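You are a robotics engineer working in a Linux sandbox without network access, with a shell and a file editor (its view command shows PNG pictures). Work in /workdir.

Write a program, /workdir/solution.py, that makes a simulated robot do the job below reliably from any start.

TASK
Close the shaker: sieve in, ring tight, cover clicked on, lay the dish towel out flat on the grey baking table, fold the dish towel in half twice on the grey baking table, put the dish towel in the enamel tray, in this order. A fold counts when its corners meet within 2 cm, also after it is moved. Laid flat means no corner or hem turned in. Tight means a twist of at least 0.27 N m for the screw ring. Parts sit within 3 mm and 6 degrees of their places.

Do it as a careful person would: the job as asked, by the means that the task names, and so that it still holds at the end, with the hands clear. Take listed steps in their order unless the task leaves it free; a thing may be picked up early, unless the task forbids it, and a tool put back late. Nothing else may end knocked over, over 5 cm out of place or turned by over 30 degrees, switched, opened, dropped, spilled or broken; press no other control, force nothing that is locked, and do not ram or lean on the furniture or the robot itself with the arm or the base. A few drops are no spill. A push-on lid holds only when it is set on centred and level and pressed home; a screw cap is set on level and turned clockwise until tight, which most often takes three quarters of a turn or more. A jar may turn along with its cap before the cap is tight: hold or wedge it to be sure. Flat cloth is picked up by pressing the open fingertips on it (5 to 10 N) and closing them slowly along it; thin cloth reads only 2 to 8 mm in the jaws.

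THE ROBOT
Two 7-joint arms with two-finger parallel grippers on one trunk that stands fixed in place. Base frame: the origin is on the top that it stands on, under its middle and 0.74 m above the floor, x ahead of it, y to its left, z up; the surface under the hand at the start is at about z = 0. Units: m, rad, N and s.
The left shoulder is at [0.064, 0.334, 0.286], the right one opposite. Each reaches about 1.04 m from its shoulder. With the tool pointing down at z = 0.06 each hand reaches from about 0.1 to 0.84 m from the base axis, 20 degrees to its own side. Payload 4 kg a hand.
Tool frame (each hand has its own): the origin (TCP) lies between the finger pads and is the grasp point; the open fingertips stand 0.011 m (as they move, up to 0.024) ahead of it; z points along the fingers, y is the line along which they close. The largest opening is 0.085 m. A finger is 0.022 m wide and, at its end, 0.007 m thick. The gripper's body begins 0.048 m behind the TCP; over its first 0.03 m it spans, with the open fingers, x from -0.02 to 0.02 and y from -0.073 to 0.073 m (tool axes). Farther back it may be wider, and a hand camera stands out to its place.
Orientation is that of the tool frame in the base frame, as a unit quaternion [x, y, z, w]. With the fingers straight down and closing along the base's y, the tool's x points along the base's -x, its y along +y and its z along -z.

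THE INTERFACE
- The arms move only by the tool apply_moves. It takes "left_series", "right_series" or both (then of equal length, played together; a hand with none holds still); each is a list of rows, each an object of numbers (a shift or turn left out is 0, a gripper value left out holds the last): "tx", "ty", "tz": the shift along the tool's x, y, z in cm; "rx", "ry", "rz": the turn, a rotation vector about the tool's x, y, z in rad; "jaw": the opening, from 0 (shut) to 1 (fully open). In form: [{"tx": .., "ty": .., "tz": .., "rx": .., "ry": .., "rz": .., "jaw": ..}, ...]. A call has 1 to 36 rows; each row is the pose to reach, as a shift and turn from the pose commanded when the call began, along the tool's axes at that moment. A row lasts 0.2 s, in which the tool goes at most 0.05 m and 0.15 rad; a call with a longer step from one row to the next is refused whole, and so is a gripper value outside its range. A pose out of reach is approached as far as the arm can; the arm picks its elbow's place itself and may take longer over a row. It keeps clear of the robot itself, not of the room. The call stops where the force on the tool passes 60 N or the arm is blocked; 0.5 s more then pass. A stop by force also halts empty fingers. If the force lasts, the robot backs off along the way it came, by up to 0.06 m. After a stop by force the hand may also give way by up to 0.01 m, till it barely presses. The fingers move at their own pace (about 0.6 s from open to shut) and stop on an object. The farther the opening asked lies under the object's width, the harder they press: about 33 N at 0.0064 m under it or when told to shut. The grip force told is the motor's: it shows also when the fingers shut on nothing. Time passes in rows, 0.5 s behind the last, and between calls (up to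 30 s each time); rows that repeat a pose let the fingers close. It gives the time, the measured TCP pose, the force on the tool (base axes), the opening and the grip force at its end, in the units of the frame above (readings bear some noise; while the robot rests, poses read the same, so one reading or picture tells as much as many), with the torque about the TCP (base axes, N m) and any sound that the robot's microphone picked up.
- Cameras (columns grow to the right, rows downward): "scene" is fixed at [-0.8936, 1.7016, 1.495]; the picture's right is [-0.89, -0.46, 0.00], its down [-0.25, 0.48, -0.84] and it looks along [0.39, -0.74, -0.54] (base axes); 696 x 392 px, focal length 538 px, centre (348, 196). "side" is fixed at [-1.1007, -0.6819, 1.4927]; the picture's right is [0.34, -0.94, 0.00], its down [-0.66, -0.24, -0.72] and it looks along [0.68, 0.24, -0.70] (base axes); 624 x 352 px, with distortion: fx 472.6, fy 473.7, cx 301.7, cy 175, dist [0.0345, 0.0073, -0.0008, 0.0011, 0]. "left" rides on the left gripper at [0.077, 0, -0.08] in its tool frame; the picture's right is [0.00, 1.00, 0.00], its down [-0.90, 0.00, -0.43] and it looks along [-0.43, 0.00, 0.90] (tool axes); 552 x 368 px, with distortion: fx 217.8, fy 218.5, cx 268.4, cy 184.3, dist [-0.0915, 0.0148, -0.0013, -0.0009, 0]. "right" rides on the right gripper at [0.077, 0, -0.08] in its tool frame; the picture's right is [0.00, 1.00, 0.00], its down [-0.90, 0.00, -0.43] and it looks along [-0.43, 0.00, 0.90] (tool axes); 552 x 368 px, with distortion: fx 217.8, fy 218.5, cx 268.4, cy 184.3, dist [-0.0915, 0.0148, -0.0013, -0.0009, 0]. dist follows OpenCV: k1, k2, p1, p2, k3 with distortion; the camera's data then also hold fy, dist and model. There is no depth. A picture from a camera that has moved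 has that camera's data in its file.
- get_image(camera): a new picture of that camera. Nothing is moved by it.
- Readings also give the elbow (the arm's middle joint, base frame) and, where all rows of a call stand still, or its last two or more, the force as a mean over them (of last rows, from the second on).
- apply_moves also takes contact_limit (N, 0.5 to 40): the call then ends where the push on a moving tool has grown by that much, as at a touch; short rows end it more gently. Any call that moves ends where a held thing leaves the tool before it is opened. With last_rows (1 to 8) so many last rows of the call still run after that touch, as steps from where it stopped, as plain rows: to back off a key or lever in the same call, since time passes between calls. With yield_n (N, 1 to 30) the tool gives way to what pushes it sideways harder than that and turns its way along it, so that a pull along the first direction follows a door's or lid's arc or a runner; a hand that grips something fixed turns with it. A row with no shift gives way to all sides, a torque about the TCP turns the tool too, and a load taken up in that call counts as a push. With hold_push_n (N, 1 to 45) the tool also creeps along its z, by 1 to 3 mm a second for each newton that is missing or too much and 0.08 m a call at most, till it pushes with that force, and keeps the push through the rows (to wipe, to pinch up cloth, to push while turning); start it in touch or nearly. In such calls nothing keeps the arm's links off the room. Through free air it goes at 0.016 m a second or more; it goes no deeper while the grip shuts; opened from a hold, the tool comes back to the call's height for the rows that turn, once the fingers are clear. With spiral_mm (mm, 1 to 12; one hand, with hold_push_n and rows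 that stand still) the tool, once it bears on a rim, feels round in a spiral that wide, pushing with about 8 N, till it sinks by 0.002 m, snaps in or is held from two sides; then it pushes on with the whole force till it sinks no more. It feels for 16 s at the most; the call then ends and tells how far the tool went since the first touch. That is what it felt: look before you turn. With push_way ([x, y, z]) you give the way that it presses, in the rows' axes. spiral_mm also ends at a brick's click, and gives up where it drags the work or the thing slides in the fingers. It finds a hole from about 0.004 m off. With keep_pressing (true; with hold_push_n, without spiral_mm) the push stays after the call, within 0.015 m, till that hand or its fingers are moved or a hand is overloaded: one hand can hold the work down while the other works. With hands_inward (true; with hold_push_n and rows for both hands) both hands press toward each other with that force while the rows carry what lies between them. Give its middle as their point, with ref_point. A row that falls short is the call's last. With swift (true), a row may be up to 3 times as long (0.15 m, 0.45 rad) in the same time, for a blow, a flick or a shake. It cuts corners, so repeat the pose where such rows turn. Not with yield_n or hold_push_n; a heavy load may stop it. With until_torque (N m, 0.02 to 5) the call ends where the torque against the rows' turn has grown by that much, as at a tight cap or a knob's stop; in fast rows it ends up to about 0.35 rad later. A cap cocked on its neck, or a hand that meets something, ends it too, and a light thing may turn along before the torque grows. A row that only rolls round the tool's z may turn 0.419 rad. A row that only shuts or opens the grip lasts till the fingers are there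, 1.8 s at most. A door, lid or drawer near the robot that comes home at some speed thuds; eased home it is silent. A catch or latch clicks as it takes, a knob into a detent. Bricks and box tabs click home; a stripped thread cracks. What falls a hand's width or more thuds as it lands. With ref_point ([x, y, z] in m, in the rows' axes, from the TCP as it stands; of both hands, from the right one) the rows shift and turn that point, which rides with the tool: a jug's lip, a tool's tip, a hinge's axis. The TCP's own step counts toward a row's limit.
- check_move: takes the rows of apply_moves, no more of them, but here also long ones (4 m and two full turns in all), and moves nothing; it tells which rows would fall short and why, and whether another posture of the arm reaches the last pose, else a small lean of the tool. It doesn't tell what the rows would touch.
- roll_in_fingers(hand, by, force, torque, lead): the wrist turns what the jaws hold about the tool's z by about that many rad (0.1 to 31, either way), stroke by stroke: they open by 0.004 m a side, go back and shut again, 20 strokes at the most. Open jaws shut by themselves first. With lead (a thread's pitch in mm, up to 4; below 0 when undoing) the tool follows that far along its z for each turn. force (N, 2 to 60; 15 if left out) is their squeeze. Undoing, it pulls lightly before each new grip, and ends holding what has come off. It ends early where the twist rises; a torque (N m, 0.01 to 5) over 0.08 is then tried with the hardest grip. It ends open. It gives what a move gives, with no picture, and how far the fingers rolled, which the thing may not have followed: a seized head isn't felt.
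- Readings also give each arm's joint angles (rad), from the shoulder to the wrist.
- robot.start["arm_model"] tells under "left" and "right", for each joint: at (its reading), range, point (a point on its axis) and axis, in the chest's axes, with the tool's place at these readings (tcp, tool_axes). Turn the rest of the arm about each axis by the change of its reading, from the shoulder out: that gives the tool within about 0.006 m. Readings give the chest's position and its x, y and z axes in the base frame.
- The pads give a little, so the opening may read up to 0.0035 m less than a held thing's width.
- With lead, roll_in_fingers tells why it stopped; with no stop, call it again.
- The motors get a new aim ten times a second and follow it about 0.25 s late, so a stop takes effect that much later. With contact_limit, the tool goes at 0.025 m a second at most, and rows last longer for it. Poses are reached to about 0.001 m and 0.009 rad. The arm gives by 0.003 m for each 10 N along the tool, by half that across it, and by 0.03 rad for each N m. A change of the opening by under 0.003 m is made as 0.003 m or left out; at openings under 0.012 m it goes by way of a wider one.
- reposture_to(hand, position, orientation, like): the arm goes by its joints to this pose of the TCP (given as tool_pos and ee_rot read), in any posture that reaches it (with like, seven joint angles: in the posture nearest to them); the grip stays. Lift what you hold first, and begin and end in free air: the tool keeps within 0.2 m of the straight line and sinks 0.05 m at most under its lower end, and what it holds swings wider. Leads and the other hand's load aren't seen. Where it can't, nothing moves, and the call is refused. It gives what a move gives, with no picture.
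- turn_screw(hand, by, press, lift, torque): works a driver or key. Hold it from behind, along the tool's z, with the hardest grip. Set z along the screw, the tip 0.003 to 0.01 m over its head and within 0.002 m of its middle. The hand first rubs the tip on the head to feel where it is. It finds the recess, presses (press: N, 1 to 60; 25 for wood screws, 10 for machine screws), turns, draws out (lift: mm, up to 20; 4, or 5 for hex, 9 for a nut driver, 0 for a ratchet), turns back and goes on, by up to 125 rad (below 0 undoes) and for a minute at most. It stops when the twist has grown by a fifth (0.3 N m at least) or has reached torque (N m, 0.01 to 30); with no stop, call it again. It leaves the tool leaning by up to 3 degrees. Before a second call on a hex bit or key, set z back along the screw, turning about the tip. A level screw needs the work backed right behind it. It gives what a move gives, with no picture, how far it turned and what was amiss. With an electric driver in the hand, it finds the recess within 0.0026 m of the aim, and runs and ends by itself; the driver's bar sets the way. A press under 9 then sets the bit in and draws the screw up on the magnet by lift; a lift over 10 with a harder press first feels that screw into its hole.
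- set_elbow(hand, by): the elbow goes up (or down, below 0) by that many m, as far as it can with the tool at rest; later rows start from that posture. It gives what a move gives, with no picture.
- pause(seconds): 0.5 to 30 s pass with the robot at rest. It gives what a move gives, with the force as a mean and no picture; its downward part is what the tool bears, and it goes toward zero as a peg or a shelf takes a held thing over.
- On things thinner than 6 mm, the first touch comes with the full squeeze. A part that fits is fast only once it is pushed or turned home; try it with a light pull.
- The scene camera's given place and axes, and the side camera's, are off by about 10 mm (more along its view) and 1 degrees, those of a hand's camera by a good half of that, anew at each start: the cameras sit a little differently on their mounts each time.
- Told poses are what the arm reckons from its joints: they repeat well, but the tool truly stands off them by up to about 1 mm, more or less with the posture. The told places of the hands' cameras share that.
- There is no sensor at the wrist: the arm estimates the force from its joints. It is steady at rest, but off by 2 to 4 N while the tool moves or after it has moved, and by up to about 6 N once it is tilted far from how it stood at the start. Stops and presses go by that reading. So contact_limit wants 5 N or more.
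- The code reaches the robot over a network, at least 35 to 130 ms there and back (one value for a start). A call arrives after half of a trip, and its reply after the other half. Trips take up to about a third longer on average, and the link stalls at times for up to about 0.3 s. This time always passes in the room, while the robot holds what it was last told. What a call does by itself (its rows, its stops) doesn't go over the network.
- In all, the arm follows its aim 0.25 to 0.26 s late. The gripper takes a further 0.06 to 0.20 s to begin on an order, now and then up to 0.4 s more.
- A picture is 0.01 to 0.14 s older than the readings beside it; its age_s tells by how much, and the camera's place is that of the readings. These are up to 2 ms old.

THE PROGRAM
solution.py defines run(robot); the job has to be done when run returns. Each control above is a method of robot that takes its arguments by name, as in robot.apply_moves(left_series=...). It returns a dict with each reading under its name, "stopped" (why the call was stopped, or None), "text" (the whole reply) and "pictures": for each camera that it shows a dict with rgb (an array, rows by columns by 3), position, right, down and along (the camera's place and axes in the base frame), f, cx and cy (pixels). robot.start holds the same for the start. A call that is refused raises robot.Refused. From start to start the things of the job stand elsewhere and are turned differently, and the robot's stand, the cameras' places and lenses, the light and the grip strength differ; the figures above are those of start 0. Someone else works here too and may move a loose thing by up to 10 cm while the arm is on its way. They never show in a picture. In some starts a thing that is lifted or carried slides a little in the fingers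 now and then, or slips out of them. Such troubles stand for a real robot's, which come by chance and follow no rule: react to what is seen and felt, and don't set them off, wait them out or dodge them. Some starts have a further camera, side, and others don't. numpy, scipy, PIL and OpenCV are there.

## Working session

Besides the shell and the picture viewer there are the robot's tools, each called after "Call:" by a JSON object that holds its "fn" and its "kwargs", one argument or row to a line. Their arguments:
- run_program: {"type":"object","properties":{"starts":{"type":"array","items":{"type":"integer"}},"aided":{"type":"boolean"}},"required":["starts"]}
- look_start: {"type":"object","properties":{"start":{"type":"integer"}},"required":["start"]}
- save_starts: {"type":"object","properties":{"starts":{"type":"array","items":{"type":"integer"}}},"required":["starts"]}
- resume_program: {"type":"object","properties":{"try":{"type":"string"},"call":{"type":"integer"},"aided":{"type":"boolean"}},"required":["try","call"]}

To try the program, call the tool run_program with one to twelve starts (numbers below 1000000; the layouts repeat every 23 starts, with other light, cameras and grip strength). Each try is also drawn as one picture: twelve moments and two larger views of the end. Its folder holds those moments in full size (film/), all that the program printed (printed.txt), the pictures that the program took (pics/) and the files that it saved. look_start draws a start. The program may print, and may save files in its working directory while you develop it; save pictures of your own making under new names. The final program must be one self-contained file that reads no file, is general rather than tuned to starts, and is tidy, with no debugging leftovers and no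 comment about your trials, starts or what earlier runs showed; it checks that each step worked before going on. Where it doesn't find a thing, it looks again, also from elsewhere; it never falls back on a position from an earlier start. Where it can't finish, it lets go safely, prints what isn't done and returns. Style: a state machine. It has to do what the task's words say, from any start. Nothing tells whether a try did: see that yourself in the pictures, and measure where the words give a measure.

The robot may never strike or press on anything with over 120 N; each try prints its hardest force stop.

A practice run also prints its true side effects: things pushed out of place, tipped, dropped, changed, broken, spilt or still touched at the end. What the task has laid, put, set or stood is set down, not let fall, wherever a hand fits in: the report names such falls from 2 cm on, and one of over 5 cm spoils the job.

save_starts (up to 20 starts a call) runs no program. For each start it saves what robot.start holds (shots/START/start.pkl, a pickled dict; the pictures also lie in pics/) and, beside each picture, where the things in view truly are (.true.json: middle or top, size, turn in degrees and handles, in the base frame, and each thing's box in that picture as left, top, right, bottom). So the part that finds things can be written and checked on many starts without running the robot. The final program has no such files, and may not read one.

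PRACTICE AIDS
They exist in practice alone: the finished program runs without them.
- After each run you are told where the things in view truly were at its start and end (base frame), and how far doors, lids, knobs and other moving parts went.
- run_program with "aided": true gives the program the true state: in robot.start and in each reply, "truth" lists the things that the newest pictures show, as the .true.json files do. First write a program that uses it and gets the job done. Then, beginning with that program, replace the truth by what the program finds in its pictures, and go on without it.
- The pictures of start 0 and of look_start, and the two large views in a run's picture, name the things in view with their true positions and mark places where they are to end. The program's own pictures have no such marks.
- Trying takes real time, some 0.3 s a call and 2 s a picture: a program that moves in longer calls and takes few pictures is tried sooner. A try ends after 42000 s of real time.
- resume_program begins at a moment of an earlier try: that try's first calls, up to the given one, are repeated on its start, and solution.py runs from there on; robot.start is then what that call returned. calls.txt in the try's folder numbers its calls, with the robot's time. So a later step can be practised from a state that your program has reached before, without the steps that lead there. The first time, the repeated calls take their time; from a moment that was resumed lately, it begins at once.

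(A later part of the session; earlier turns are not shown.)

```bash
cd /workdir; python3 - <<'E'
import pickle,json,numpy as np,cv2,os
for i in range(23):
    s=pickle.load(open(f'shots/{i}/start.pkl','rb'))
    t=json.load(open(f'shots/{i}/pics/000_scene.true.json'))
    print('---',i,list(s['pictures']),'L',s['left_tool_pos'],s['left_ee_rot'],'R',s['right_tool_pos'],s['right_ee_rot'], s['chest position'],s['chest axes'][0], s['arm_model']['left']['point'][0], s['arm_model']['right']['point'][0])
    for th in t['things']:
        th.pop('box',None)
        print('   ',th)
E
```

```text
--- 0 ['scene', 'right', 'left', 'side'] L [0.4595, -0.0201, 0.3889] [0.0, 1.0, -0.001, 0.0] R [0.4091, -0.4759, 0.3027] [-0.001, 1.0, -0.001, 0.0] [0.0002, -0.0002, 0.2858] [1.0, 0.0004, 0.0] [0.06, 0.33, -0.1283] [0.06, -0.33, -0.1283]
    {'name': 'sieve top', 'centre': [0.218, 0.227, 0.022], 'size': [0.052, 0.052, 0.019], 'yaw': -108.0, 'tilt': 0, 'foot_top_z': [0.012, 0.031]}
    {'name': 'screw ring', 'centre': [0.04, 0.197, 0.02], 'size': [0.061, 0.061, 0.015], 'yaw': 28.0, 'tilt': 0, 'foot_top_z': [0.012, 0.027]}
    {'name': 'dust cover', 'centre': [0.08, 0.115, 0.019], 'size': [0.049, 0.049, 0.013], 'yaw': -90.0, 'tilt': 0, 'foot_top_z': [0.012, 0.025]}
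    {'name': 'dish towel', 'centre': [0.241, -0.214, 0.027], 'corners': [[0.115, -0.237, 0.003], [0.339, -0.291, 0.001], [0.323, -0.165, 0.029], [0.103, -0.17, 0.003]], 'top_z': 0.088, 'own_corners': [[0.339, -0.291, 0.001], [0.203, -0.223, 0.001], [0.115, -0.237, 0.003], [0.339, -0.244, 0.043]], 'lies_open': 0.16}
    {'name': 'grey baking table', 'top': [0.33, -0.23, 0.0], 'size': [1.39, 0.8], 'yaw': 90.0}
    {'name': 'towel tray', 'top': [0.156, -0.574, 0.004], 'size': [0.244, 0.304], 'yaw': -103.0}
    {'name': 'enamel tray', 'centre': [0.156, -0.574, 0.014], 'size': [0.25, 0.31, 0.028], 'yaw': -103.0, 'tilt': 0, 'foot_top_z': [0.0, 0.028]}
--- 1 ['scene', 'right', 'left', 'side'] L [0.4571, -0.05, 0.3884] [-0.001, 1.0, 0.0, 0.0] R [0.3498, -0.4797, 0.3627] [0.0, 1.0, 0.0, 0.001] [-0.0, 0.0003, 0.2858] [1.0, 0.0004, 0.0] [0.06, 0.33, -0.1283] [0.06, -0.33, -0.1283]
    {'name': 'sieve top', 'centre': [0.254, 0.226, 0.022], 'size': [0.052, 0.052, 0.019], 'yaw': 124.0, 'tilt': 0, 'foot_top_z': [0.012, 0.031]}
    {'name': 'screw ring', 'centre': [0.042, 0.196, 0.02], 'size': [0.061, 0.061, 0.015], 'yaw': 75.0, 'tilt': 0, 'foot_top_z': [0.012, 0.027]}
    {'name': 'dust cover', 'centre': [0.105, 0.069, 0.019], 'size': [0.049, 0.049, 0.013], 'yaw': 72.0, 'tilt': 0, 'foot_top_z': [0.012, 0.025]}
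    {'name': 'dish towel', 'centre': [0.198, -0.257, 0.027], 'corners': [[0.06, -0.178, 0.017], [0.27, -0.358, 0.001], [0.316, -0.307, 0.018], [0.092, -0.139, 0.013]], 'top_z': 0.082, 'own_corners': [[0.27, -0.358, 0.001], [0.169, -0.237, 0.001], [0.075, -0.198, 0.001], [0.274, -0.304, 0.048]], 'lies_open': 0.15}
    {'name': 'grey baking table', 'top': [0.33, -0.23, 0.0], 'size': [1.39, 0.8], 'yaw': 90.0}
    {'name': 'towel tray', 'top': [0.174, -0.555, 0.004], 'size': [0.244, 0.304], 'yaw': -91.0}
    {'name': 'enamel tray', 'centre': [0.174, -0.555, 0.014], 'size': [0.25, 0.31, 0.028], 'yaw': -91.0, 'tilt': 0, 'foot_top_z': [0.0, 0.028]}
--- 2 ['scene', 'right', 'left', 'side'] L [0.4597, 0.0039, 0.3888] [0.0, 1.0, -0.001, 0.0] R [0.3811, -0.3875, 0.3112] [0.0, 1.0, 0.0, 0.0] [-0.0, 0.0002, 0.2859] [1.0, 0.0004, 0.0] [0.06, 0.33, -0.1283] [0.06, -0.33, -0.1283]
    {'name': 'sieve top', 'centre': [0.165, 0.235, 0.022], 'size': [0.052, 0.052, 0.019], 'yaw': -178.0, 'tilt': 0, 'foot_top_z': [0.012, 0.031]}
    {'name': 'screw ring', 'centre': [0.239, 0.202, 0.02], 'size': [0.061, 0.061, 0.015], 'yaw': -97.0, 'tilt': 0, 'foot_top_z': [0.012, 0.027]}
    {'name': 'dust cover', 'centre': [0.033, 0.177, 0.019], 'size': [0.049, 0.049, 0.013], 'yaw': 113.0, 'tilt': 0, 'foot_top_z': [0.012, 0.025]}
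    {'name': 'dish towel', 'centre': [0.242, -0.225, 0.029], 'corners': [[0.09, -0.17, 0.001], [0.319, -0.31, 0.001], [0.372, -0.271, 0.008], [0.12, -0.122, 0.015]], 'top_z': 0.081, 'own_corners': [[0.319, -0.31, 0.001], [0.211, -0.21, 0.001], [0.09, -0.17, 0.001], [0.323, -0.282, 0.038]], 'lies_open': 0.16}
    {'name': 'grey baking table', 'top': [0.33, -0.23, 0.0], 'size': [1.39, 0.8], 'yaw': 90.0}
    {'name': 'towel tray', 'top': [0.171, -0.57, 0.004], 'size': [0.244, 0.304], 'yaw': -112.0}
    {'name': 'enamel tray', 'centre': [0.171, -0.57, 0.014], 'size': [0.25, 0.31, 0.028], 'yaw': -112.0, 'tilt': 0, 'foot_top_z': [0.0, 0.028]}
    {'name': 'shaker can', 'centre': [0.195, 0.125, 0.055], 'size': [0.056, 0.056, 0.085], 'yaw': -90.0, 'tilt': 0, 'foot_top_z': [0.012, 0.097]}
--- 3 ['scene', 'right', 'left', 'side'] L [0.543, -0.0346, 0.3146] [-0.001, 1.0, -0.001, 0.0] R [0.4179, -0.4794, 0.2934] [0.0, 1.0, 0.001, -0.001] [0.0001, 0.0002, 0.2857] [1.0, 0.0004, 0.0] [0.06, 0.33, -0.1283] [0.06, -0.33, -0.1283]
    {'name': 'sieve top', 'centre': [0.226, 0.212, 0.022], 'size': [0.052, 0.052, 0.019], 'yaw': 130.0, 'tilt': 0, 'foot_top_z': [0.012, 0.031]}
    {'name': 'screw ring', 'centre': [0.041, 0.22, 0.02], 'size': [0.061, 0.061, 0.015], 'yaw': -144.0, 'tilt': 0, 'foot_top_z': [0.012, 0.027]}
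    {'name': 'dust cover', 'centre': [0.112, 0.088, 0.019], 'size': [0.049, 0.049, 0.013], 'yaw': 70.0, 'tilt': 0, 'foot_top_z': [0.012, 0.025]}
    {'name': 'dish towel', 'centre': [0.156, -0.186, 0.025], 'corners': [[0.03, -0.14, 0.003], [0.243, -0.288, 0.005], [0.276, -0.206, 0.006], [0.064, -0.074, 0.019]], 'top_z': 0.081, 'own_corners': [[0.227, -0.292, 0.001], [0.125, -0.169, 0.001], [0.03, -0.14, 0.003], [0.232, -0.243, 0.026]], 'lies_open': 0.15}
    {'name': 'grey baking table', 'top': [0.33, -0.23, 0.0], 'size': [1.39, 0.8], 'yaw': 90.0}
    {'name': 'towel tray', 'top': [0.129, -0.594, 0.004], 'size': [0.244, 0.304], 'yaw': -90.0}
    {'name': 'enamel tray', 'centre': [0.129, -0.594, 0.014], 'size': [0.25, 0.31, 0.028], 'yaw': -90.0, 'tilt': 0, 'foot_top_z': [0.0, 0.028]}
--- 4 ['scene', 'right', 'left', 'side'] L [0.5363, -0.0861, 0.3013] [-0.001, 1.0, 0.0, -0.001] R [0.4558, -0.5988, 0.2807] [-0.001, 1.0, 0.0, 0.0] [-0.0, 0.0, 0.2858] [1.0, 0.0004, 0.0] [0.06, 0.33, -0.1283] [0.06, -0.33, -0.1283]
    {'name': 'sieve top', 'centre': [0.263, 0.23, 0.018], 'size': [0.052, 0.052, 0.019], 'yaw': -85.0, 'tilt': 29, 'foot_top_z': [-0.004, 0.041]}
    {'name': 'screw ring', 'centre': [0.047, 0.229, 0.02], 'size': [0.061, 0.061, 0.015], 'yaw': -90.0, 'tilt': 0, 'foot_top_z': [0.012, 0.027]}
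    {'name': 'dust cover', 'centre': [0.08, 0.115, 0.019], 'size': [0.049, 0.049, 0.013], 'yaw': -90.0, 'tilt': 0, 'foot_top_z': [0.012, 0.025]}
    {'name': 'dish towel', 'centre': [0.194, -0.237, 0.025], 'corners': [[0.056, -0.166, 0.006], [0.267, -0.345, 0.001], [0.305, -0.248, 0.001], [0.084, -0.141, 0.031]], 'top_z': 0.076, 'own_corners': [[0.267, -0.345, 0.001], [0.157, -0.23, 0.001], [0.082, -0.209, 0.013], [0.257, -0.311, 0.041]], 'lies_open': 0.16}
    {'name': 'grey baking table', 'top': [0.33, -0.23, 0.0], 'size': [1.39, 0.8], 'yaw': 90.0}
    {'name': 'towel tray', 'top': [0.133, -0.55, 0.004], 'size': [0.244, 0.304], 'yaw': -100.0}
    {'name': 'enamel tray', 'centre': [0.133, -0.55, 0.014], 'size': [0.25, 0.31, 0.028], 'yaw': -100.0, 'tilt': 0, 'foot_top_z': [0.0, 0.028]}
--- 5 ['scene', 'right', 'left', 'side'] L [0.5429, -0.0266, 0.2932] [0.0, 1.0, 0.0, 0.0] R [0.4289, -0.5367, 0.3594] [0.0, 1.0, 0.0, 0.0] [0.0, -0.0, 0.2858] [1.0, 0.0004, 0.0] [0.06, 0.33, -0.1283] [0.06, -0.33, -0.1283]
    {'name': 'sieve top', 'centre': [0.208, 0.229, 0.022], 'size': [0.052, 0.052, 0.019], 'yaw': 171.0, 'tilt': 0, 'foot_top_z': [0.012, 0.031]}
    {'name': 'screw ring', 'centre': [0.08, 0.208, 0.02], 'size': [0.061, 0.061, 0.015], 'yaw': -90.0, 'tilt': 0, 'foot_top_z': [0.012, 0.027]}
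    {'name': 'dust cover', 'centre': [0.061, 0.131, 0.019], 'size': [0.049, 0.049, 0.013], 'yaw': 2.0, 'tilt': 0, 'foot_top_z': [0.012, 0.025]}
    {'name': 'dish towel', 'centre': [0.148, -0.19, 0.028], 'corners': [[-0.01, -0.143, 0.019], [0.232, -0.289, 0.001], [0.255, -0.183, 0.04], [0.037, -0.095, 0.017]], 'top_z': 0.08, 'own_corners': [[0.232, -0.289, 0.001], [0.115, -0.183, 0.001], [0.006, -0.162, 0.001], [0.242, -0.234, 0.043]], 'lies_open': 0.16}
    {'name': 'grey baking table', 'top': [0.33, -0.23, 0.0], 'size': [1.39, 0.8], 'yaw': 90.0}
    {'name': 'towel tray', 'top': [0.142, -0.667, 0.004], 'size': [0.244, 0.304], 'yaw': -102.0}
--- 6 ['scene', 'right', 'left', 'side'] L [0.4596, -0.0184, 0.369] [0.001, 1.0, 0.0, 0.0] R [0.4485, -0.6308, 0.2803] [0.0, 1.0, 0.0, 0.0] [-0.0001, 0.0001, 0.2859] [1.0, 0.0, 0.0] [0.06, 0.33, -0.1283] [0.06, -0.33, -0.1283]
    {'name': 'sieve top', 'centre': [0.216, 0.207, 0.022], 'size': [0.052, 0.052, 0.019], 'yaw': -63.0, 'tilt': 0, 'foot_top_z': [0.012, 0.031]}
    {'name': 'screw ring', 'centre': [0.049, 0.214, 0.02], 'size': [0.061, 0.061, 0.015], 'yaw': 28.0, 'tilt': 0, 'foot_top_z': [0.012, 0.027]}
    {'name': 'dust cover', 'centre': [0.107, 0.112, 0.019], 'size': [0.049, 0.049, 0.013], 'yaw': 44.0, 'tilt': 0, 'foot_top_z': [0.012, 0.025]}
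    {'name': 'dish towel', 'centre': [0.157, -0.206, 0.027], 'corners': [[0.02, -0.173, 0.002], [0.237, -0.303, 0.003], [0.269, -0.211, 0.008], [0.036, -0.114, 0.017]], 'top_z': 0.088, 'own_corners': [[0.221, -0.309, 0.001], [0.12, -0.196, 0.001], [0.02, -0.173, 0.002], [0.231, -0.275, 0.044]], 'lies_open': 0.15}
    {'name': 'grey baking table', 'top': [0.33, -0.23, 0.0], 'size': [1.39, 0.8], 'yaw': 90.0}
    {'name': 'towel tray', 'top': [0.133, -0.656, 0.004], 'size': [0.244, 0.304], 'yaw': -70.0}
    {'name': 'enamel tray', 'centre': [0.133, -0.656, 0.014], 'size': [0.25, 0.31, 0.028], 'yaw': -70.0, 'tilt': 0, 'foot_top_z': [0.0, 0.028]}
    {'name': 'shaker can', 'centre': [0.195, 0.125, 0.055], 'size': [0.056, 0.056, 0.085], 'yaw': -90.0, 'tilt': 0, 'foot_top_z': [0.012, 0.097]}
--- 7 ['scene', 'right', 'left', 'side'] L [0.5389, -0.0713, 0.287] [-0.001, 1.0, 0.0, 0.0] R [0.4557, -0.5511, 0.2873] [-0.001, 1.0, 0.0, 0.0] [-0.0, -0.0001, 0.2858] [1.0, 0.0004, 0.0] [0.06, 0.33, -0.1283] [0.06, -0.33, -0.1283]
    {'name': 'sieve top', 'centre': [0.193, 0.221, 0.022], 'size': [0.052, 0.052, 0.019], 'yaw': -117.0, 'tilt': 0, 'foot_top_z': [0.012, 0.031]}
    {'name': 'screw ring', 'centre': [0.101, 0.219, 0.02], 'size': [0.061, 0.061, 0.015], 'yaw': -133.0, 'tilt': 0, 'foot_top_z': [0.012, 0.027]}
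    {'name': 'dust cover', 'centre': [0.08, 0.115, 0.019], 'size': [0.049, 0.049, 0.013], 'yaw': -90.0, 'tilt': 0, 'foot_top_z': [0.012, 0.025]}
    {'name': 'dish towel', 'centre': [0.235, -0.193, 0.026], 'corners': [[0.083, -0.176, 0.007], [0.328, -0.278, 0.007], [0.341, -0.18, 0.024], [0.107, -0.113, 0.003]], 'top_z': 0.087, 'own_corners': [[0.314, -0.284, 0.001], [0.196, -0.189, 0.001], [0.096, -0.183, 0.001], [0.328, -0.225, 0.034]], 'lies_open': 0.16}
    {'name': 'grey baking table', 'top': [0.33, -0.23, 0.0], 'size': [1.39, 0.8], 'yaw': 90.0}
    {'name': 'towel tray', 'top': [0.185, -0.639, 0.004], 'size': [0.244, 0.304], 'yaw': -97.0}
    {'name': 'enamel tray', 'centre': [0.185, -0.639, 0.014], 'size': [0.25, 0.31, 0.028], 'yaw': -97.0, 'tilt': 0, 'foot_top_z': [0.0, 0.028]}
--- 8 ['scene', 'right', 'left', 'side'] L [0.542, -0.0373, 0.3201] [0.0, 1.0, 0.0, 0.0] R [0.3851, -0.4571, 0.3316] [-0.001, 1.0, 0.0, 0.0] [0.0002, -0.0002, 0.2859] [1.0, 0.0, 0.0] [0.06, 0.33, -0.1283] [0.06, -0.33, -0.1283]
    {'name': 'sieve top', 'centre': [0.006, 0.217, 0.018], 'size': [0.052, 0.052, 0.019], 'yaw': 163.0, 'tilt': 29, 'foot_top_z': [-0.006, 0.042]}
    {'name': 'screw ring', 'centre': [0.096, 0.196, 0.02], 'size': [0.061, 0.061, 0.015], 'yaw': 16.0, 'tilt': 0, 'foot_top_z': [0.012, 0.027]}
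    {'name': 'dust cover', 'centre': [0.118, 0.056, 0.017], 'size': [0.049, 0.049, 0.013], 'yaw': -78.0, 'tilt': 28, 'foot_top_z': [-0.002, 0.036]}
    {'name': 'dish towel', 'centre': [0.173, -0.23, 0.026], 'corners': [[0.03, -0.201, 0.027], [0.254, -0.334, 0.001], [0.298, -0.296, 0.016], [0.1, -0.108, 0.037]], 'top_z': 0.082, 'own_corners': [[0.254, -0.334, 0.001], [0.147, -0.233, 0.001], [0.03, -0.201, 0.027], [0.237, -0.292, 0.055]], 'lies_open': 0.2}
    {'name': 'grey baking table', 'top': [0.33, -0.23, 0.0], 'size': [1.39, 0.8], 'yaw': 90.0}
    {'name': 'towel tray', 'top': [0.124, -0.642, 0.004], 'size': [0.244, 0.304], 'yaw': -79.0}
--- 9 ['scene', 'right', 'left', 'side'] L [0.4526, -0.0808, 0.3106] [0.0, 1.0, 0.0, 0.0] R [0.3676, -0.5188, 0.3556] [0.0, 1.0, 0.0, 0.0] [0.0, -0.0001, 0.2859] [1.0, 0.0004, 0.0] [0.06, 0.33, -0.1283] [0.06, -0.33, -0.1283]
    {'name': 'sieve top', 'centre': [0.241, 0.228, 0.022], 'size': [0.052, 0.052, 0.019], 'yaw': 9.0, 'tilt': 0, 'foot_top_z': [0.012, 0.031]}
    {'name': 'screw ring', 'centre': [0.009, 0.194, 0.018], 'size': [0.061, 0.061, 0.015], 'yaw': 60.0, 'tilt': 21, 'foot_top_z': [-0.004, 0.039]}
    {'name': 'dust cover', 'centre': [0.08, 0.115, 0.019], 'size': [0.049, 0.049, 0.013], 'yaw': -90.0, 'tilt': 0, 'foot_top_z': [0.012, 0.025]}
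    {'name': 'dish towel', 'centre': [0.192, -0.187, 0.032], 'corners': [[0.05, -0.184, 0.032], [0.292, -0.253, 0.001], [0.328, -0.2, 0.011], [0.052, -0.122, 0.005]], 'top_z': 0.104, 'own_corners': [[0.292, -0.253, 0.001], [0.152, -0.182, 0.001], [0.053, -0.187, 0.001], [0.256, -0.223, 0.039]], 'lies_open': 0.14}
    {'name': 'grey baking table', 'top': [0.33, -0.23, 0.0], 'size': [1.39, 0.8], 'yaw': 90.0}
    {'name': 'towel tray', 'top': [0.172, -0.652, 0.004], 'size': [0.244, 0.304], 'yaw': -71.0}
    {'name': 'shaker can', 'centre': [0.195, 0.125, 0.055], 'size': [0.056, 0.056, 0.085], 'yaw': -90.0, 'tilt': 0, 'foot_top_z': [0.012, 0.097]}
    {'name': 'enamel tray', 'centre': [0.172, -0.652, 0.014], 'size': [0.25, 0.31, 0.028], 'yaw': -71.0, 'tilt': 0, 'foot_top_z': [0.0, 0.028]}
--- 10 ['scene', 'right', 'left', 'side'] L [0.459, -0.0273, 0.3649] [-0.001, 1.0, 0.0, 0.0] R [0.3667, -0.5088, 0.3836] [0.0, 1.0, 0.0, 0.0] [0.0, -0.0001, 0.286] [1.0, 0.0, 0.0] [0.06, 0.33, -0.1283] [0.06, -0.33, -0.1283]
    {'name': 'sieve top', 'centre': [0.222, 0.224, 0.022], 'size': [0.052, 0.052, 0.019], 'yaw': 30.0, 'tilt': 0, 'foot_top_z': [0.012, 0.031]}
    {'name': 'screw ring', 'centre': [0.019, 0.167, 0.02], 'size': [0.061, 0.061, 0.015], 'yaw': -67.0, 'tilt': 0, 'foot_top_z': [0.012, 0.027]}
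    {'name': 'dust cover', 'centre': [0.111, 0.092, 0.019], 'size': [0.049, 0.049, 0.013], 'yaw': 29.0, 'tilt': 0, 'foot_top_z': [0.012, 0.025]}
    {'name': 'dish towel', 'centre': [0.215, -0.18, 0.029], 'corners': [[0.077, -0.135, 0.001], [0.274, -0.283, 0.001], [0.324, -0.186, 0.007], [0.081, -0.084, 0.012]], 'top_z': 0.093, 'own_corners': [[0.274, -0.283, 0.001], [0.179, -0.167, 0.001], [0.077, -0.135, 0.001], [0.304, -0.244, 0.036]], 'lies_open': 0.16}
    {'name': 'grey baking table', 'top': [0.33, -0.23, 0.0], 'size': [1.39, 0.8], 'yaw': 90.0}
    {'name': 'towel tray', 'top': [0.129, -0.595, 0.004], 'size': [0.244, 0.304], 'yaw': -89.0}
    {'name': 'shaker can', 'centre': [0.195, 0.125, 0.055], 'size': [0.056, 0.056, 0.085], 'yaw': -90.0, 'tilt': 0, 'foot_top_z': [0.012, 0.097]}
--- 11 ['scene', 'right', 'left', 'side'] L [0.5426, -0.0293, 0.2869] [0.0, 1.0, 0.0, 0.0] R [0.4262, -0.5326, 0.2995] [-0.001, 1.0, 0.0, 0.0] [0.0002, 0.0, 0.2859] [1.0, 0.0, 0.0] [0.06, 0.33, -0.1283] [0.06, -0.33, -0.1283]
    {'name': 'sieve top', 'centre': [0.218, 0.235, 0.022], 'size': [0.052, 0.052, 0.019], 'yaw': -178.0, 'tilt': 0, 'foot_top_z': [0.012, 0.031]}
    {'name': 'screw ring', 'centre': [0.005, 0.157, 0.017], 'size': [0.061, 0.061, 0.015], 'yaw': 34.0, 'tilt': 18, 'foot_top_z': [-0.004, 0.037]}
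< truncated lines 93-96 >
...': [0.138, -0.6, 0.004], 'size': [0.244, 0.304], 'yaw': -111.0}
    {'name': 'enamel tray', 'centre': [0.138, -0.6, 0.014], 'size': [0.25, 0.31, 0.028], 'yaw': -111.0, 'tilt': 0, 'foot_top_z': [0.0, 0.028]}
    {'name': 'shaker can', 'centre': [0.195, 0.125, 0.055], 'size': [0.056, 0.056, 0.085], 'yaw': -90.0, 'tilt': 0, 'foot_top_z': [0.012, 0.097]}
--- 12 ['scene', 'right', 'left', 'side'] L [0.4533, -0.0773, 0.3644] [0.0, 1.0, -0.001, 0.0] R [0.3898, -0.4394, 0.3389] [-0.001, 1.0, 0.0, 0.0] [-0.0001, 0.0, 0.2859] [1.0, 0.0004, 0.0] [0.06, 0.33, -0.1283] [0.06, -0.33, -0.1283]
    {'name': 'sieve top', 'centre': [0.224, 0.229, 0.022], 'size': [0.052, 0.052, 0.019], 'yaw': 156.0, 'tilt': 0, 'foot_top_z': [0.012, 0.031]}
    {'name': 'screw ring', 'centre': [0.1, 0.175, 0.02], 'size': [0.061, 0.061, 0.015], 'yaw': -76.0, 'tilt': 0, 'foot_top_z': [0.012, 0.027]}
    {'name': 'dust cover', 'centre': [0.105, 0.076, 0.019], 'size': [0.049, 0.049, 0.013], 'yaw': 52.0, 'tilt': 0, 'foot_top_z': [0.012, 0.025]}
    {'name': 'dish towel', 'centre': [0.217, -0.214, 0.024], 'corners': [[0.087, -0.173, 0.002], [0.298, -0.321, 0.001], [0.331, -0.269, 0.014], [0.092, -0.142, 0.001]], 'top_z': 0.087, 'own_corners': [[0.298, -0.321, 0.001], [0.182, -0.218, 0.001], [0.099, -0.217, 0.01], [0.297, -0.241, 0.032]], 'lies_open': 0.18}
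    {'name': 'grey baking table', 'top': [0.33, -0.23, 0.0], 'size': [1.39, 0.8], 'yaw': 90.0}
    {'name': 'towel tray', 'top': [0.125, -0.637, 0.004], 'size': [0.244, 0.304], 'yaw': -85.0}
--- 13 ['scene', 'right', 'left', 'side'] L [0.5411, -0.0492, 0.293] [0.0, 1.0, 0.0, 0.0] R [0.398, -0.6096, 0.2988] [-0.001, 1.0, 0.0, 0.0] [-0.0, -0.0, 0.2858] [1.0, 0.0, 0.0] [0.06, 0.33, -0.1283] [0.06, -0.33, -0.1283]
    {'name': 'sieve top', 'centre': [0.141, 0.271, 0.017], 'size': [0.052, 0.052, 0.019], 'yaw': 0.0, 'tilt': 25, 'foot_top_z': [-0.002, 0.037]}
    {'name': 'screw ring', 'centre': [0.011, 0.184, 0.019], 'size': [0.061, 0.061, 0.015], 'yaw': -29.0, 'tilt': 22, 'foot_top_z': [-0.004, 0.041]}
    {'name': 'dust cover', 'centre': [0.114, 0.098, 0.019], 'size': [0.049, 0.049, 0.013], 'yaw': 15.0, 'tilt': 0, 'foot_top_z': [0.012, 0.025]}
    {'name': 'dish towel', 'centre': [0.21, -0.258, 0.029], 'corners': [[0.057, -0.207, 0.019], [0.297, -0.342, 0.001], [0.323, -0.257, 0.027], [0.118, -0.172, 0.016]], 'top_z': 0.082, 'own_corners': [[0.297, -0.342, 0.001], [0.182, -0.25, 0.001], [0.075, -0.234, 0.001], [0.28, -0.319, 0.028]], 'lies_open': 0.15}
    {'name': 'grey baking table', 'top': [0.33, -0.23, 0.0], 'size': [1.39, 0.8], 'yaw': 90.0}
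    {'name': 'towel tray', 'top': [0.177, -0.62, 0.004], 'size': [0.244, 0.304], 'yaw': -79.0}
    {'name': 'enamel tray', 'centre': [0.177, -0.62, 0.014], 'size': [0.25, 0.31, 0.028], 'yaw': -79.0, 'tilt': 0, 'foot_top_z': [0.0, 0.028]}
--- 14 ['scene', 'right', 'left', 'side'] L [0.4526, -0.0837, 0.2586] [-0.001, 1.0, 0.0, 0.001] R [0.4356, -0.4509, 0.3754] [-0.001, 1.0, 0.0, 0.0] [-0.0002, 0.0, 0.2859] [1.0, 0.0004, 0.0] [0.06, 0.33, -0.1283] [0.06, -0.33, -0.1283]
    {'name': 'sieve top', 'centre': [0.19, 0.212, 0.022], 'size': [0.052, 0.052, 0.019], 'yaw': -90.0, 'tilt': 0, 'foot_top_z': [0.012, 0.031]}
    {'name': 'screw ring', 'centre': [0.004, 0.161, 0.016], 'size': [0.061, 0.061, 0.015], 'yaw': -64.0, 'tilt': 18, 'foot_top_z': [-0.003, 0.036]}
    {'name': 'dust cover', 'centre': [0.109, 0.119, 0.019], 'size': [0.049, 0.049, 0.013], 'yaw': -86.0, 'tilt': 0, 'foot_top_z': [0.012, 0.025]}
    {'name': 'dish towel', 'centre': [0.195, -0.155, 0.029], 'corners': [[0.063, -0.088, 0.001], [0.267, -0.262, 0.001], [0.308, -0.232, 0.015], [0.093, -0.071, 0.015]], 'top_z': 0.097, 'own_corners': [[0.267, -0.262, 0.001], [0.159, -0.15, 0.001], [0.08, -0.134, 0.004], [0.257, -0.211, 0.052]], 'lies_open': 0.16}
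    {'name': 'grey baking table', 'top': [0.33, -0.23, 0.0], 'size': [1.39, 0.8], 'yaw': 90.0}
    {'name': 'towel tray', 'top': [0.105, -0.662, 0.004], 'size': [0.244, 0.304], 'yaw': -93.0}
    {'name': 'shaker can', 'centre': [0.195, 0.125, 0.055], 'size': [0.056, 0.056, 0.085], 'yaw': -90.0, 'tilt': 0, 'foot_top_z': [0.012, 0.097]}
--- 15 ['scene', 'right', 'left', 'side'] L [0.4519, -0.0844, 0.3166] [0.0, 1.0, -0.001, 0.0] R [0.362, -0.4998, 0.3726] [0.001, 1.0, 0.0, 0.0] [0.0, -0.0002, 0.2859] [1.0, 0.0, 0.0] [0.06, 0.33, -0.1283] [0.06, -0.33, -0.1283]
    {'name': 'sieve top', 'centre': [0.228, 0.206, 0.022], 'size': [0.052, 0.052, 0.019], 'yaw': -36.0, 'tilt': 0, 'foot_top_z': [0.012, 0.031]}
    {'name': 'screw ring', 'centre': [0.033, 0.193, 0.02], 'size': [0.061, 0.061, 0.015], 'yaw': 97.0, 'tilt': 0, 'foot_top_z': [0.012, 0.027]}
    {'name': 'dust cover', 'centre': [0.122, 0.12, 0.019], 'size': [0.049, 0.049, 0.013], 'yaw': 79.0, 'tilt': 0, 'foot_top_z': [0.012, 0.025]}
    {'name': 'dish towel', 'centre': [0.218, -0.209, 0.027], 'corners': [[0.099, -0.188, 0.001], [0.302, -0.312, 0.001], [0.345, -0.265, 0.014], [0.101, -0.12, 0.011]], 'top_z': 0.082, 'own_corners': [[0.302, -0.312, 0.001], [0.182, -0.199, 0.001], [0.099, -0.188, 0.001], [0.271, -0.249, 0.039]], 'lies_open': 0.16}
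    {'name': 'grey baking table', 'top': [0.33, -0.23, 0.0], 'size': [1.39, 0.8], 'yaw': 90.0}
    {'name': 'towel tray', 'top': [0.149, -0.6, 0.004], 'size': [0.244, 0.304], 'yaw': -98.0}
    {'name': 'shaker can', 'centre': [0.195, 0.125, 0.055], 'size': [0.056, 0.056, 0.085], 'yaw': -90.0, 'tilt': 0, 'foot_top_z': [0.012, 0.097]}
    {'name': 'enamel tray', 'centre': [0.149, -0.6, 0.014], 'size': [0.25, 0.31, 0.028], 'yaw': -98.0, 'tilt': 0, 'foot_top_z': [0.0, 0.028]}
--- 16 ['scene', 'right', 'left', 'side'] L [0.4598, -0.0027, 0.3769] [0.0, 1.0, 0.0, 0.001] R [0.4869, -0.5933, 0.2822] [-0.001, 1.0, -0.002, 0.0] [0.0, 0.0, 0.2857] [1.0, 0.0, 0.0] [0.06, 0.33, -0.1283] [0.06, -0.33, -0.1283]
    {'name': 'sieve top', 'centre': [0.13, 0.218, 0.022], 'size': [0.052, 0.052, 0.019], 'yaw': 110.0, 'tilt': 0, 'foot_top_z': [0.012, 0.031]}
    {'name': 'screw ring', 'centre': [0.012, 0.205, 0.019], 'size': [0.061, 0.061, 0.015], 'yaw': -106.0, 'tilt': 23, 'foot_top_z': [-0.003, 0.041]}
    {'name': 'dust cover', 'centre': [0.262, 0.214, 0.016], 'size': [0.049, 0.049, 0.013], 'yaw': 15.0, 'tilt': 24, 'foot_top_z': [-0.002, 0.034]}
    {'name': 'dish towel', 'centre': [0.158, -0.199, 0.024], 'corners': [[0.011, -0.163, 0.016], [0.228, -0.318, 0.001], [0.263, -0.191, 0.015], [0.039, -0.115, 0.015]], 'top_z': 0.082, 'own_corners': [[0.228, -0.318, 0.001], [0.122, -0.197, 0.001], [0.014, -0.17, 0.001], [0.248, -0.248, 0.044]], 'lies_open': 0.18}
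    {'name': 'grey baking table', 'top': [0.33, -0.23, 0.0], 'size': [1.39, 0.8], 'yaw': 90.0}
    {'name': 'towel tray', 'top': [0.158, -0.66, 0.004], 'size': [0.244, 0.304], 'yaw': -68.0}
    {'name': 'enamel tray', 'centre': [0.158, -0.66, 0.014], 'size': [0.25, 0.31, 0.028], 'yaw': -68.0, 'tilt': 0, 'foot_top_z': [0.0, 0.028]}
    {'name': 'shaker can', 'centre': [0.195, 0.125, 0.055], 'size': [0.056, 0.056, 0.085], 'yaw': -90.0, 'tilt': 0, 'foot_top_z': [0.012, 0.097]}
--- 17 ['scene', 'right', 'left', 'side'] L [0.5413, -0.0484, 0.2896] [-0.001, 1.0, -0.001, -0.001] R [0.463, -0.4853, 0.3663] [-0.001, 1.0, 0.0, 0.0] [0.0, 0.0, 0.2858] [1.0, 0.0, 0.0] [0.06, 0.33, -0.1283] [0.06, -0.33, -0.1283]
    {'name': 'sieve top', 'centre': [0.241, 0.22, 0.022], 'size': [0.052, 0.052, 0.019], 'yaw': 167.0, 'tilt': 0, 'foot_top_z': [0.012, 0.031]}
    {'name': 'screw ring', 'centre': [0.113, 0.213, 0.02], 'size': [0.061, 0.061, 0.015], 'yaw': -166.0, 'tilt': 0, 'foot_top_z': [0.012, 0.027]}
    {'name': 'dust cover', 'centre': [0.096, 0.129, 0.019], 'size': [0.049, 0.049, 0.013], 'yaw': 103.0, 'tilt': 0, 'foot_top_z': [0.012, 0.025]}
    {'name': 'dish towel', 'centre': [0.151, -0.221, 0.029], 'corners': [[-0.019, -0.222, 0.001], [0.255, -0.288, 0.001], [0.262, -0.182, 0.031], [0.01, -0.162, 0.014]], 'top_z': 0.09, 'own_corners': [[0.255, -0.288, 0.001], [0.116, -0.236, 0.001], [0.011, -0.237, 0.001], [0.252, -0.252, 0.048]], 'lies_open': 0.16}
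    {'name': 'grey baking table', 'top': [0.33, -0.23, 0.0], 'size': [1.39, 0.8], 'yaw': 90.0}
    {'name': 'towel tray', 'top': [0.176, -0.661, 0.004], 'size': [0.244, 0.304], 'yaw': -65.0}
--- 18 ['scene', 'right', 'left', 'side'] L [0.5381, -0.0764, 0.2886] [-0.001, 1.0, 0.0, 0.001] R [0.4217, -0.6503, 0.333] [0.0, 1.0, -0.001, 0.001] [0.0, 0.0001, 0.2858] [1.0, 0.0004, 0.0] [0.06, 0.33, -0.1283] [0.06, -0.33, -0.1283]
    {'name': 'sieve top', 'centre': [0.242, 0.208, 0.022], 'size': [0.052, 0.052, 0.019], 'yaw': -134.0, 'tilt': 0, 'foot_top_z': [0.012, 0.031]}
    {'name': 'screw ring', 'centre': [0.008, 0.197, 0.018], 'size': [0.061, 0.061, 0.015], 'yaw': 20.0, 'tilt': 20, 'foot_top_z': [-0.003, 0.038]}
    {'name': 'dust cover', 'centre': [0.1, 0.191, 0.019], 'size': [0.049, 0.049, 0.013], 'yaw': 166.0, 'tilt': 0, 'foot_top_z': [0.012, 0.025]}
    {'name': 'dish towel', 'centre': [0.236, -0.25, 0.028], 'corners': [[0.085, -0.218, 0.018], [0.321, -0.333, 0.001], [0.343, -0.241, 0.033], [0.129, -0.17, 0.001]], 'top_z': 0.089, 'own_corners': [[0.321, -0.333, 0.001], [0.207, -0.238, 0.001], [0.109, -0.24, 0.001], [0.331, -0.29, 0.032]], 'lies_open': 0.14}
    {'name': 'grey baking table', 'top': [0.33, -0.23, 0.0], 'size': [1.39, 0.8], 'yaw': 90.0}
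    {'name': 'towel tray', 'top': [0.133, -0.56, 0.004], 'size': [0.244, 0.304], 'yaw': -91.0}
    {'name': 'enamel tray', 'centre': [0.133, -0.56, 0.014], 'size': [0.25, 0.31, 0.028], 'yaw': -91.0, 'tilt': 0, 'foot_top_z': [0.0, 0.028]}
--- 19 ['scene', 'right', 'left', 'side'] L [0.5405, -0.0491, 0.3027] [0.001, 1.0, -0.001, -0.001] R [0.4651, -0.539, 0.3029] [0.0, 1.0, 0.0, 0.0] [-0.0, 0.0001, 0.2858] [1.0, 0.0004, 0.0] [0.06, 0.33, -0.1283] [0.06, -0.33, -0.1283]
    {'name': 'sieve top', 'centre': [0.217, 0.224, 0.022], 'size': [0.052, 0.052, 0.019], 'yaw': -157.0, 'tilt': 0, 'foot_top_z': [0.012, 0.031]}
    {'name': 'screw ring', 'centre': [0.032, 0.219, 0.02], 'size': [0.061, 0.061, 0.015], 'yaw': 66.0, 'tilt': 0, 'foot_top_z': [0.012, 0.027]}
    {'name': 'dust cover', 'centre': [0.122, 0.115, 0.019], 'size': [0.049, 0.049, 0.013], 'yaw': -5.0, 'tilt': 0, 'foot_top_z': [0.012, 0.025]}
    {'name': 'dish towel', 'centre': [0.122, -0.193, 0.03], 'corners': [[-0.004, -0.155, 0.001], [0.192, -0.29, 0.001], [0.241, -0.251, 0.012], [0.017, -0.091, 0.015]], 'top_z': 0.087, 'own_corners': [[0.192, -0.29, 0.001], [0.091, -0.173, 0.001], [-0.004, -0.155, 0.001], [0.176, -0.261, 0.035]], 'lies_open': 0.14}
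    {'name': 'grey baking table', 'top': [0.33, -0.23, 0.0], 'size': [1.39, 0.8], 'yaw': 90.0}
    {'name': 'towel tray', 'top': [0.115, -0.653, 0.004], 'size': [0.244, 0.304], 'yaw': -89.0}
--- 20 ['scene', 'right', 'left', 'side'] L [0.4521, -0.0798, 0.2906] [-0.001, 1.0, 0.0, -0.001] R [0.3841, -0.5062, 0.3332] [-0.001, 1.0, 0.0, 0.0] [0.0001, -0.0, 0.2859] [1.0, 0.0004, 0.0] [0.06, 0.33, -0.1283] [0.06, -0.33, -0.1283]
    {'name': 'sieve top', 'centre': [0.19, 0.212, 0.022], 'size': [0.052, 0.052, 0.019], 'yaw': -90.0, 'tilt': 0, 'foot_top_z': [0.012, 0.031]}
    {'name': 'screw ring', 'centre': [0.034, 0.197, 0.02], 'size': [0.061, 0.061, 0.015], 'yaw': 20.0, 'tilt': 0, 'foot_top_z': [0.012, 0.027]}
    {'name': 'dust cover', 'centre': [0.263, 0.199, 0.016], 'size': [0.049, 0.049, 0.013], 'yaw': 64.0, 'tilt': 24, 'foot_top_z': [-0.004, 0.035]}
    {'name': 'dish towel', 'centre': [0.23, -0.211, 0.029], 'corners': [[0.061, -0.224, 0.008], [0.331, -0.274, 0.001], [0.34, -0.167, 0.028], [0.093, -0.16, 0.011]], 'top_z': 0.08, 'own_corners': [[0.331, -0.274, 0.001], [0.193, -0.222, 0.001], [0.074, -0.234, 0.001], [0.334, -0.224, 0.05]], 'lies_open': 0.16}
    {'name': 'grey baking table', 'top': [0.33, -0.23, 0.0], 'size': [1.39, 0.8], 'yaw': 90.0}
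    {'name': 'towel tray', 'top': [0.138, -0.641, 0.004], 'size': [0.244, 0.304], 'yaw': -85.0}
    {'name': 'shaker can', 'centre': [0.195, 0.125, 0.055], 'size': [0.056, 0.056, 0.085], 'yaw': -90.0, 'tilt': 0, 'foot_top_z': [0.012, 0.097]}
    {'name': 'enamel tray', 'centre': [0.138, -0.641, 0.014], 'size': [0.25, 0.31, 0.028], 'yaw': -85.0, 'tilt': 0, 'foot_top_z': [0.0, 0.028]}
--- 21 ['scene', 'right', 'left', 'side'] L [0.4583, -0.0419, 0.3693] [-0.001, 1.0, 0.001, 0.0] R [0.4167, -0.4588, 0.2843] [-0.001, 1.0, 0.0, 0.0] [0.0001, -0.0, 0.2859] [1.0, 0.0004, 0.0] [0.06, 0.33, -0.1283] [0.06, -0.33, -0.1283]
    {'name': 'sieve top', 'centre': [0.265, 0.21, 0.018], 'size': [0.052, 0.052, 0.019], 'yaw': 12.0, 'tilt': 27, 'foot_top_z': [-0.005, 0.04]}
    {'name': 'screw ring', 'centre': [0.094, 0.227, 0.02], 'size': [0.061, 0.061, 0.015], 'yaw': -133.0, 'tilt': 0, 'foot_top_z': [0.012, 0.027]}
    {'name': 'dish towel', 'centre': [0.18, -0.188, 0.027], 'corners': [[0.008, -0.181, 0.008], [0.28, -0.267, 0.001], [0.313, -0.217, 0.015], [0.01, -0.136, 0.026]], 'top_z': 0.091, 'own_corners': [[0.28, -0.267, 0.001], [0.147, -0.192, 0.001], [0.008, -0.181, 0.008], [0.271, -0.231, 0.032]], 'lies_open': 0.16}
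    {'name': 'grey baking table', 'top': [0.33, -0.23, 0.0], 'size': [1.39, 0.8], 'yaw': 90.0}
    {'name': 'towel tray', 'top': [0.182, -0.64, 0.004], 'size': [0.244, 0.304], 'yaw': -63.0}
    {'name': 'enamel tray', 'centre': [0.182, -0.64, 0.014], 'size': [0.25, 0.31, 0.028], 'yaw': -63.0, 'tilt': 0, 'foot_top_z': [0.0, 0.028]}
    {'name': 'shaker can', 'centre': [0.195, 0.125, 0.055], 'size': [0.056, 0.056, 0.085], 'yaw': -90.0, 'tilt': 0, 'foot_top_z': [0.012, 0.097]}
--- 22 ['scene', 'right', 'left', 'side'] L [0.4595, -0.0102, 0.3619] [0.001, 1.0, -0.001, 0.0] R [0.4576, -0.4287, 0.2827] [0.0, 1.0, 0.001, 0.0] [0.0001, 0.0002, 0.2857] [1.0, 0.0004, 0.0] [0.06, 0.33, -0.1283] [0.06, -0.33, -0.1283]
    {'name': 'sieve top', 'centre': [0.19, 0.212, 0.022], 'size': [0.052, 0.052, 0.019], 'yaw': -90.0, 'tilt': 0, 'foot_top_z': [0.012, 0.031]}
    {'name': 'screw ring', 'centre': [0.006, 0.206, 0.017], 'size': [0.061, 0.061, 0.015], 'yaw': -66.0, 'tilt': 19, 'foot_top_z': [-0.003, 0.037]}
    {'name': 'dust cover', 'centre': [0.117, 0.101, 0.019], 'size': [0.049, 0.049, 0.013], 'yaw': 173.0, 'tilt': 0, 'foot_top_z': [0.012, 0.025]}
    {'name': 'dish towel', 'centre': [0.222, -0.136, 0.025], 'corners': [[0.086, -0.078, 0.001], [0.293, -0.248, 0.001], [0.338, -0.206, 0.017], [0.176, -0.05, 0.041]], 'top_z': 0.083, 'own_corners': [[0.293, -0.248, 0.001], [0.181, -0.148, 0.001], [0.095, -0.137, 0.011], [0.311, -0.154, 0.047]], 'lies_open': 0.19}
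    {'name': 'grey baking table', 'top': [0.33, -0.23, 0.0], 'size': [1.39, 0.8], 'yaw': 90.0}
    {'name': 'towel tray', 'top': [0.166, -0.661, 0.004], 'size': [0.244, 0.304], 'yaw': -89.0}
    {'name': 'shaker can', 'centre': [0.195, 0.125, 0.055], 'size': [0.056, 0.056, 0.085], 'yaw': -90.0, 'tilt': 0, 'foot_top_z': [0.012, 0.097]}
```

```bash
cd /workdir; mkdir -p v; python3 - <<'E'
import pickle,json,numpy as np,cv2,os
for cam in ['side','scene']:
  for part in range(2):
    ims=[]
    for i in range(part*12,part*12+12):
        if i>22: ims.append(np.zeros((352,624,3),np.uint8)); continue
        s=pickle.load(open(f'shots/{i}/start.pkl','rb'))
        im=cv2.resize(s['pictures'][cam]['rgb'][:,:,::-1],(624,352)).copy()
        cv2.putText(im,str(i),(5,25),0,0.9,(0,255,255),2)
        ims.append(im)
    cv2.imwrite(f'v/{cam}{part}.png',np.vstack([np.hstack(ims[k*3:k*3+3]) for k in range(4)]))
E
```

```text
(no output)
```

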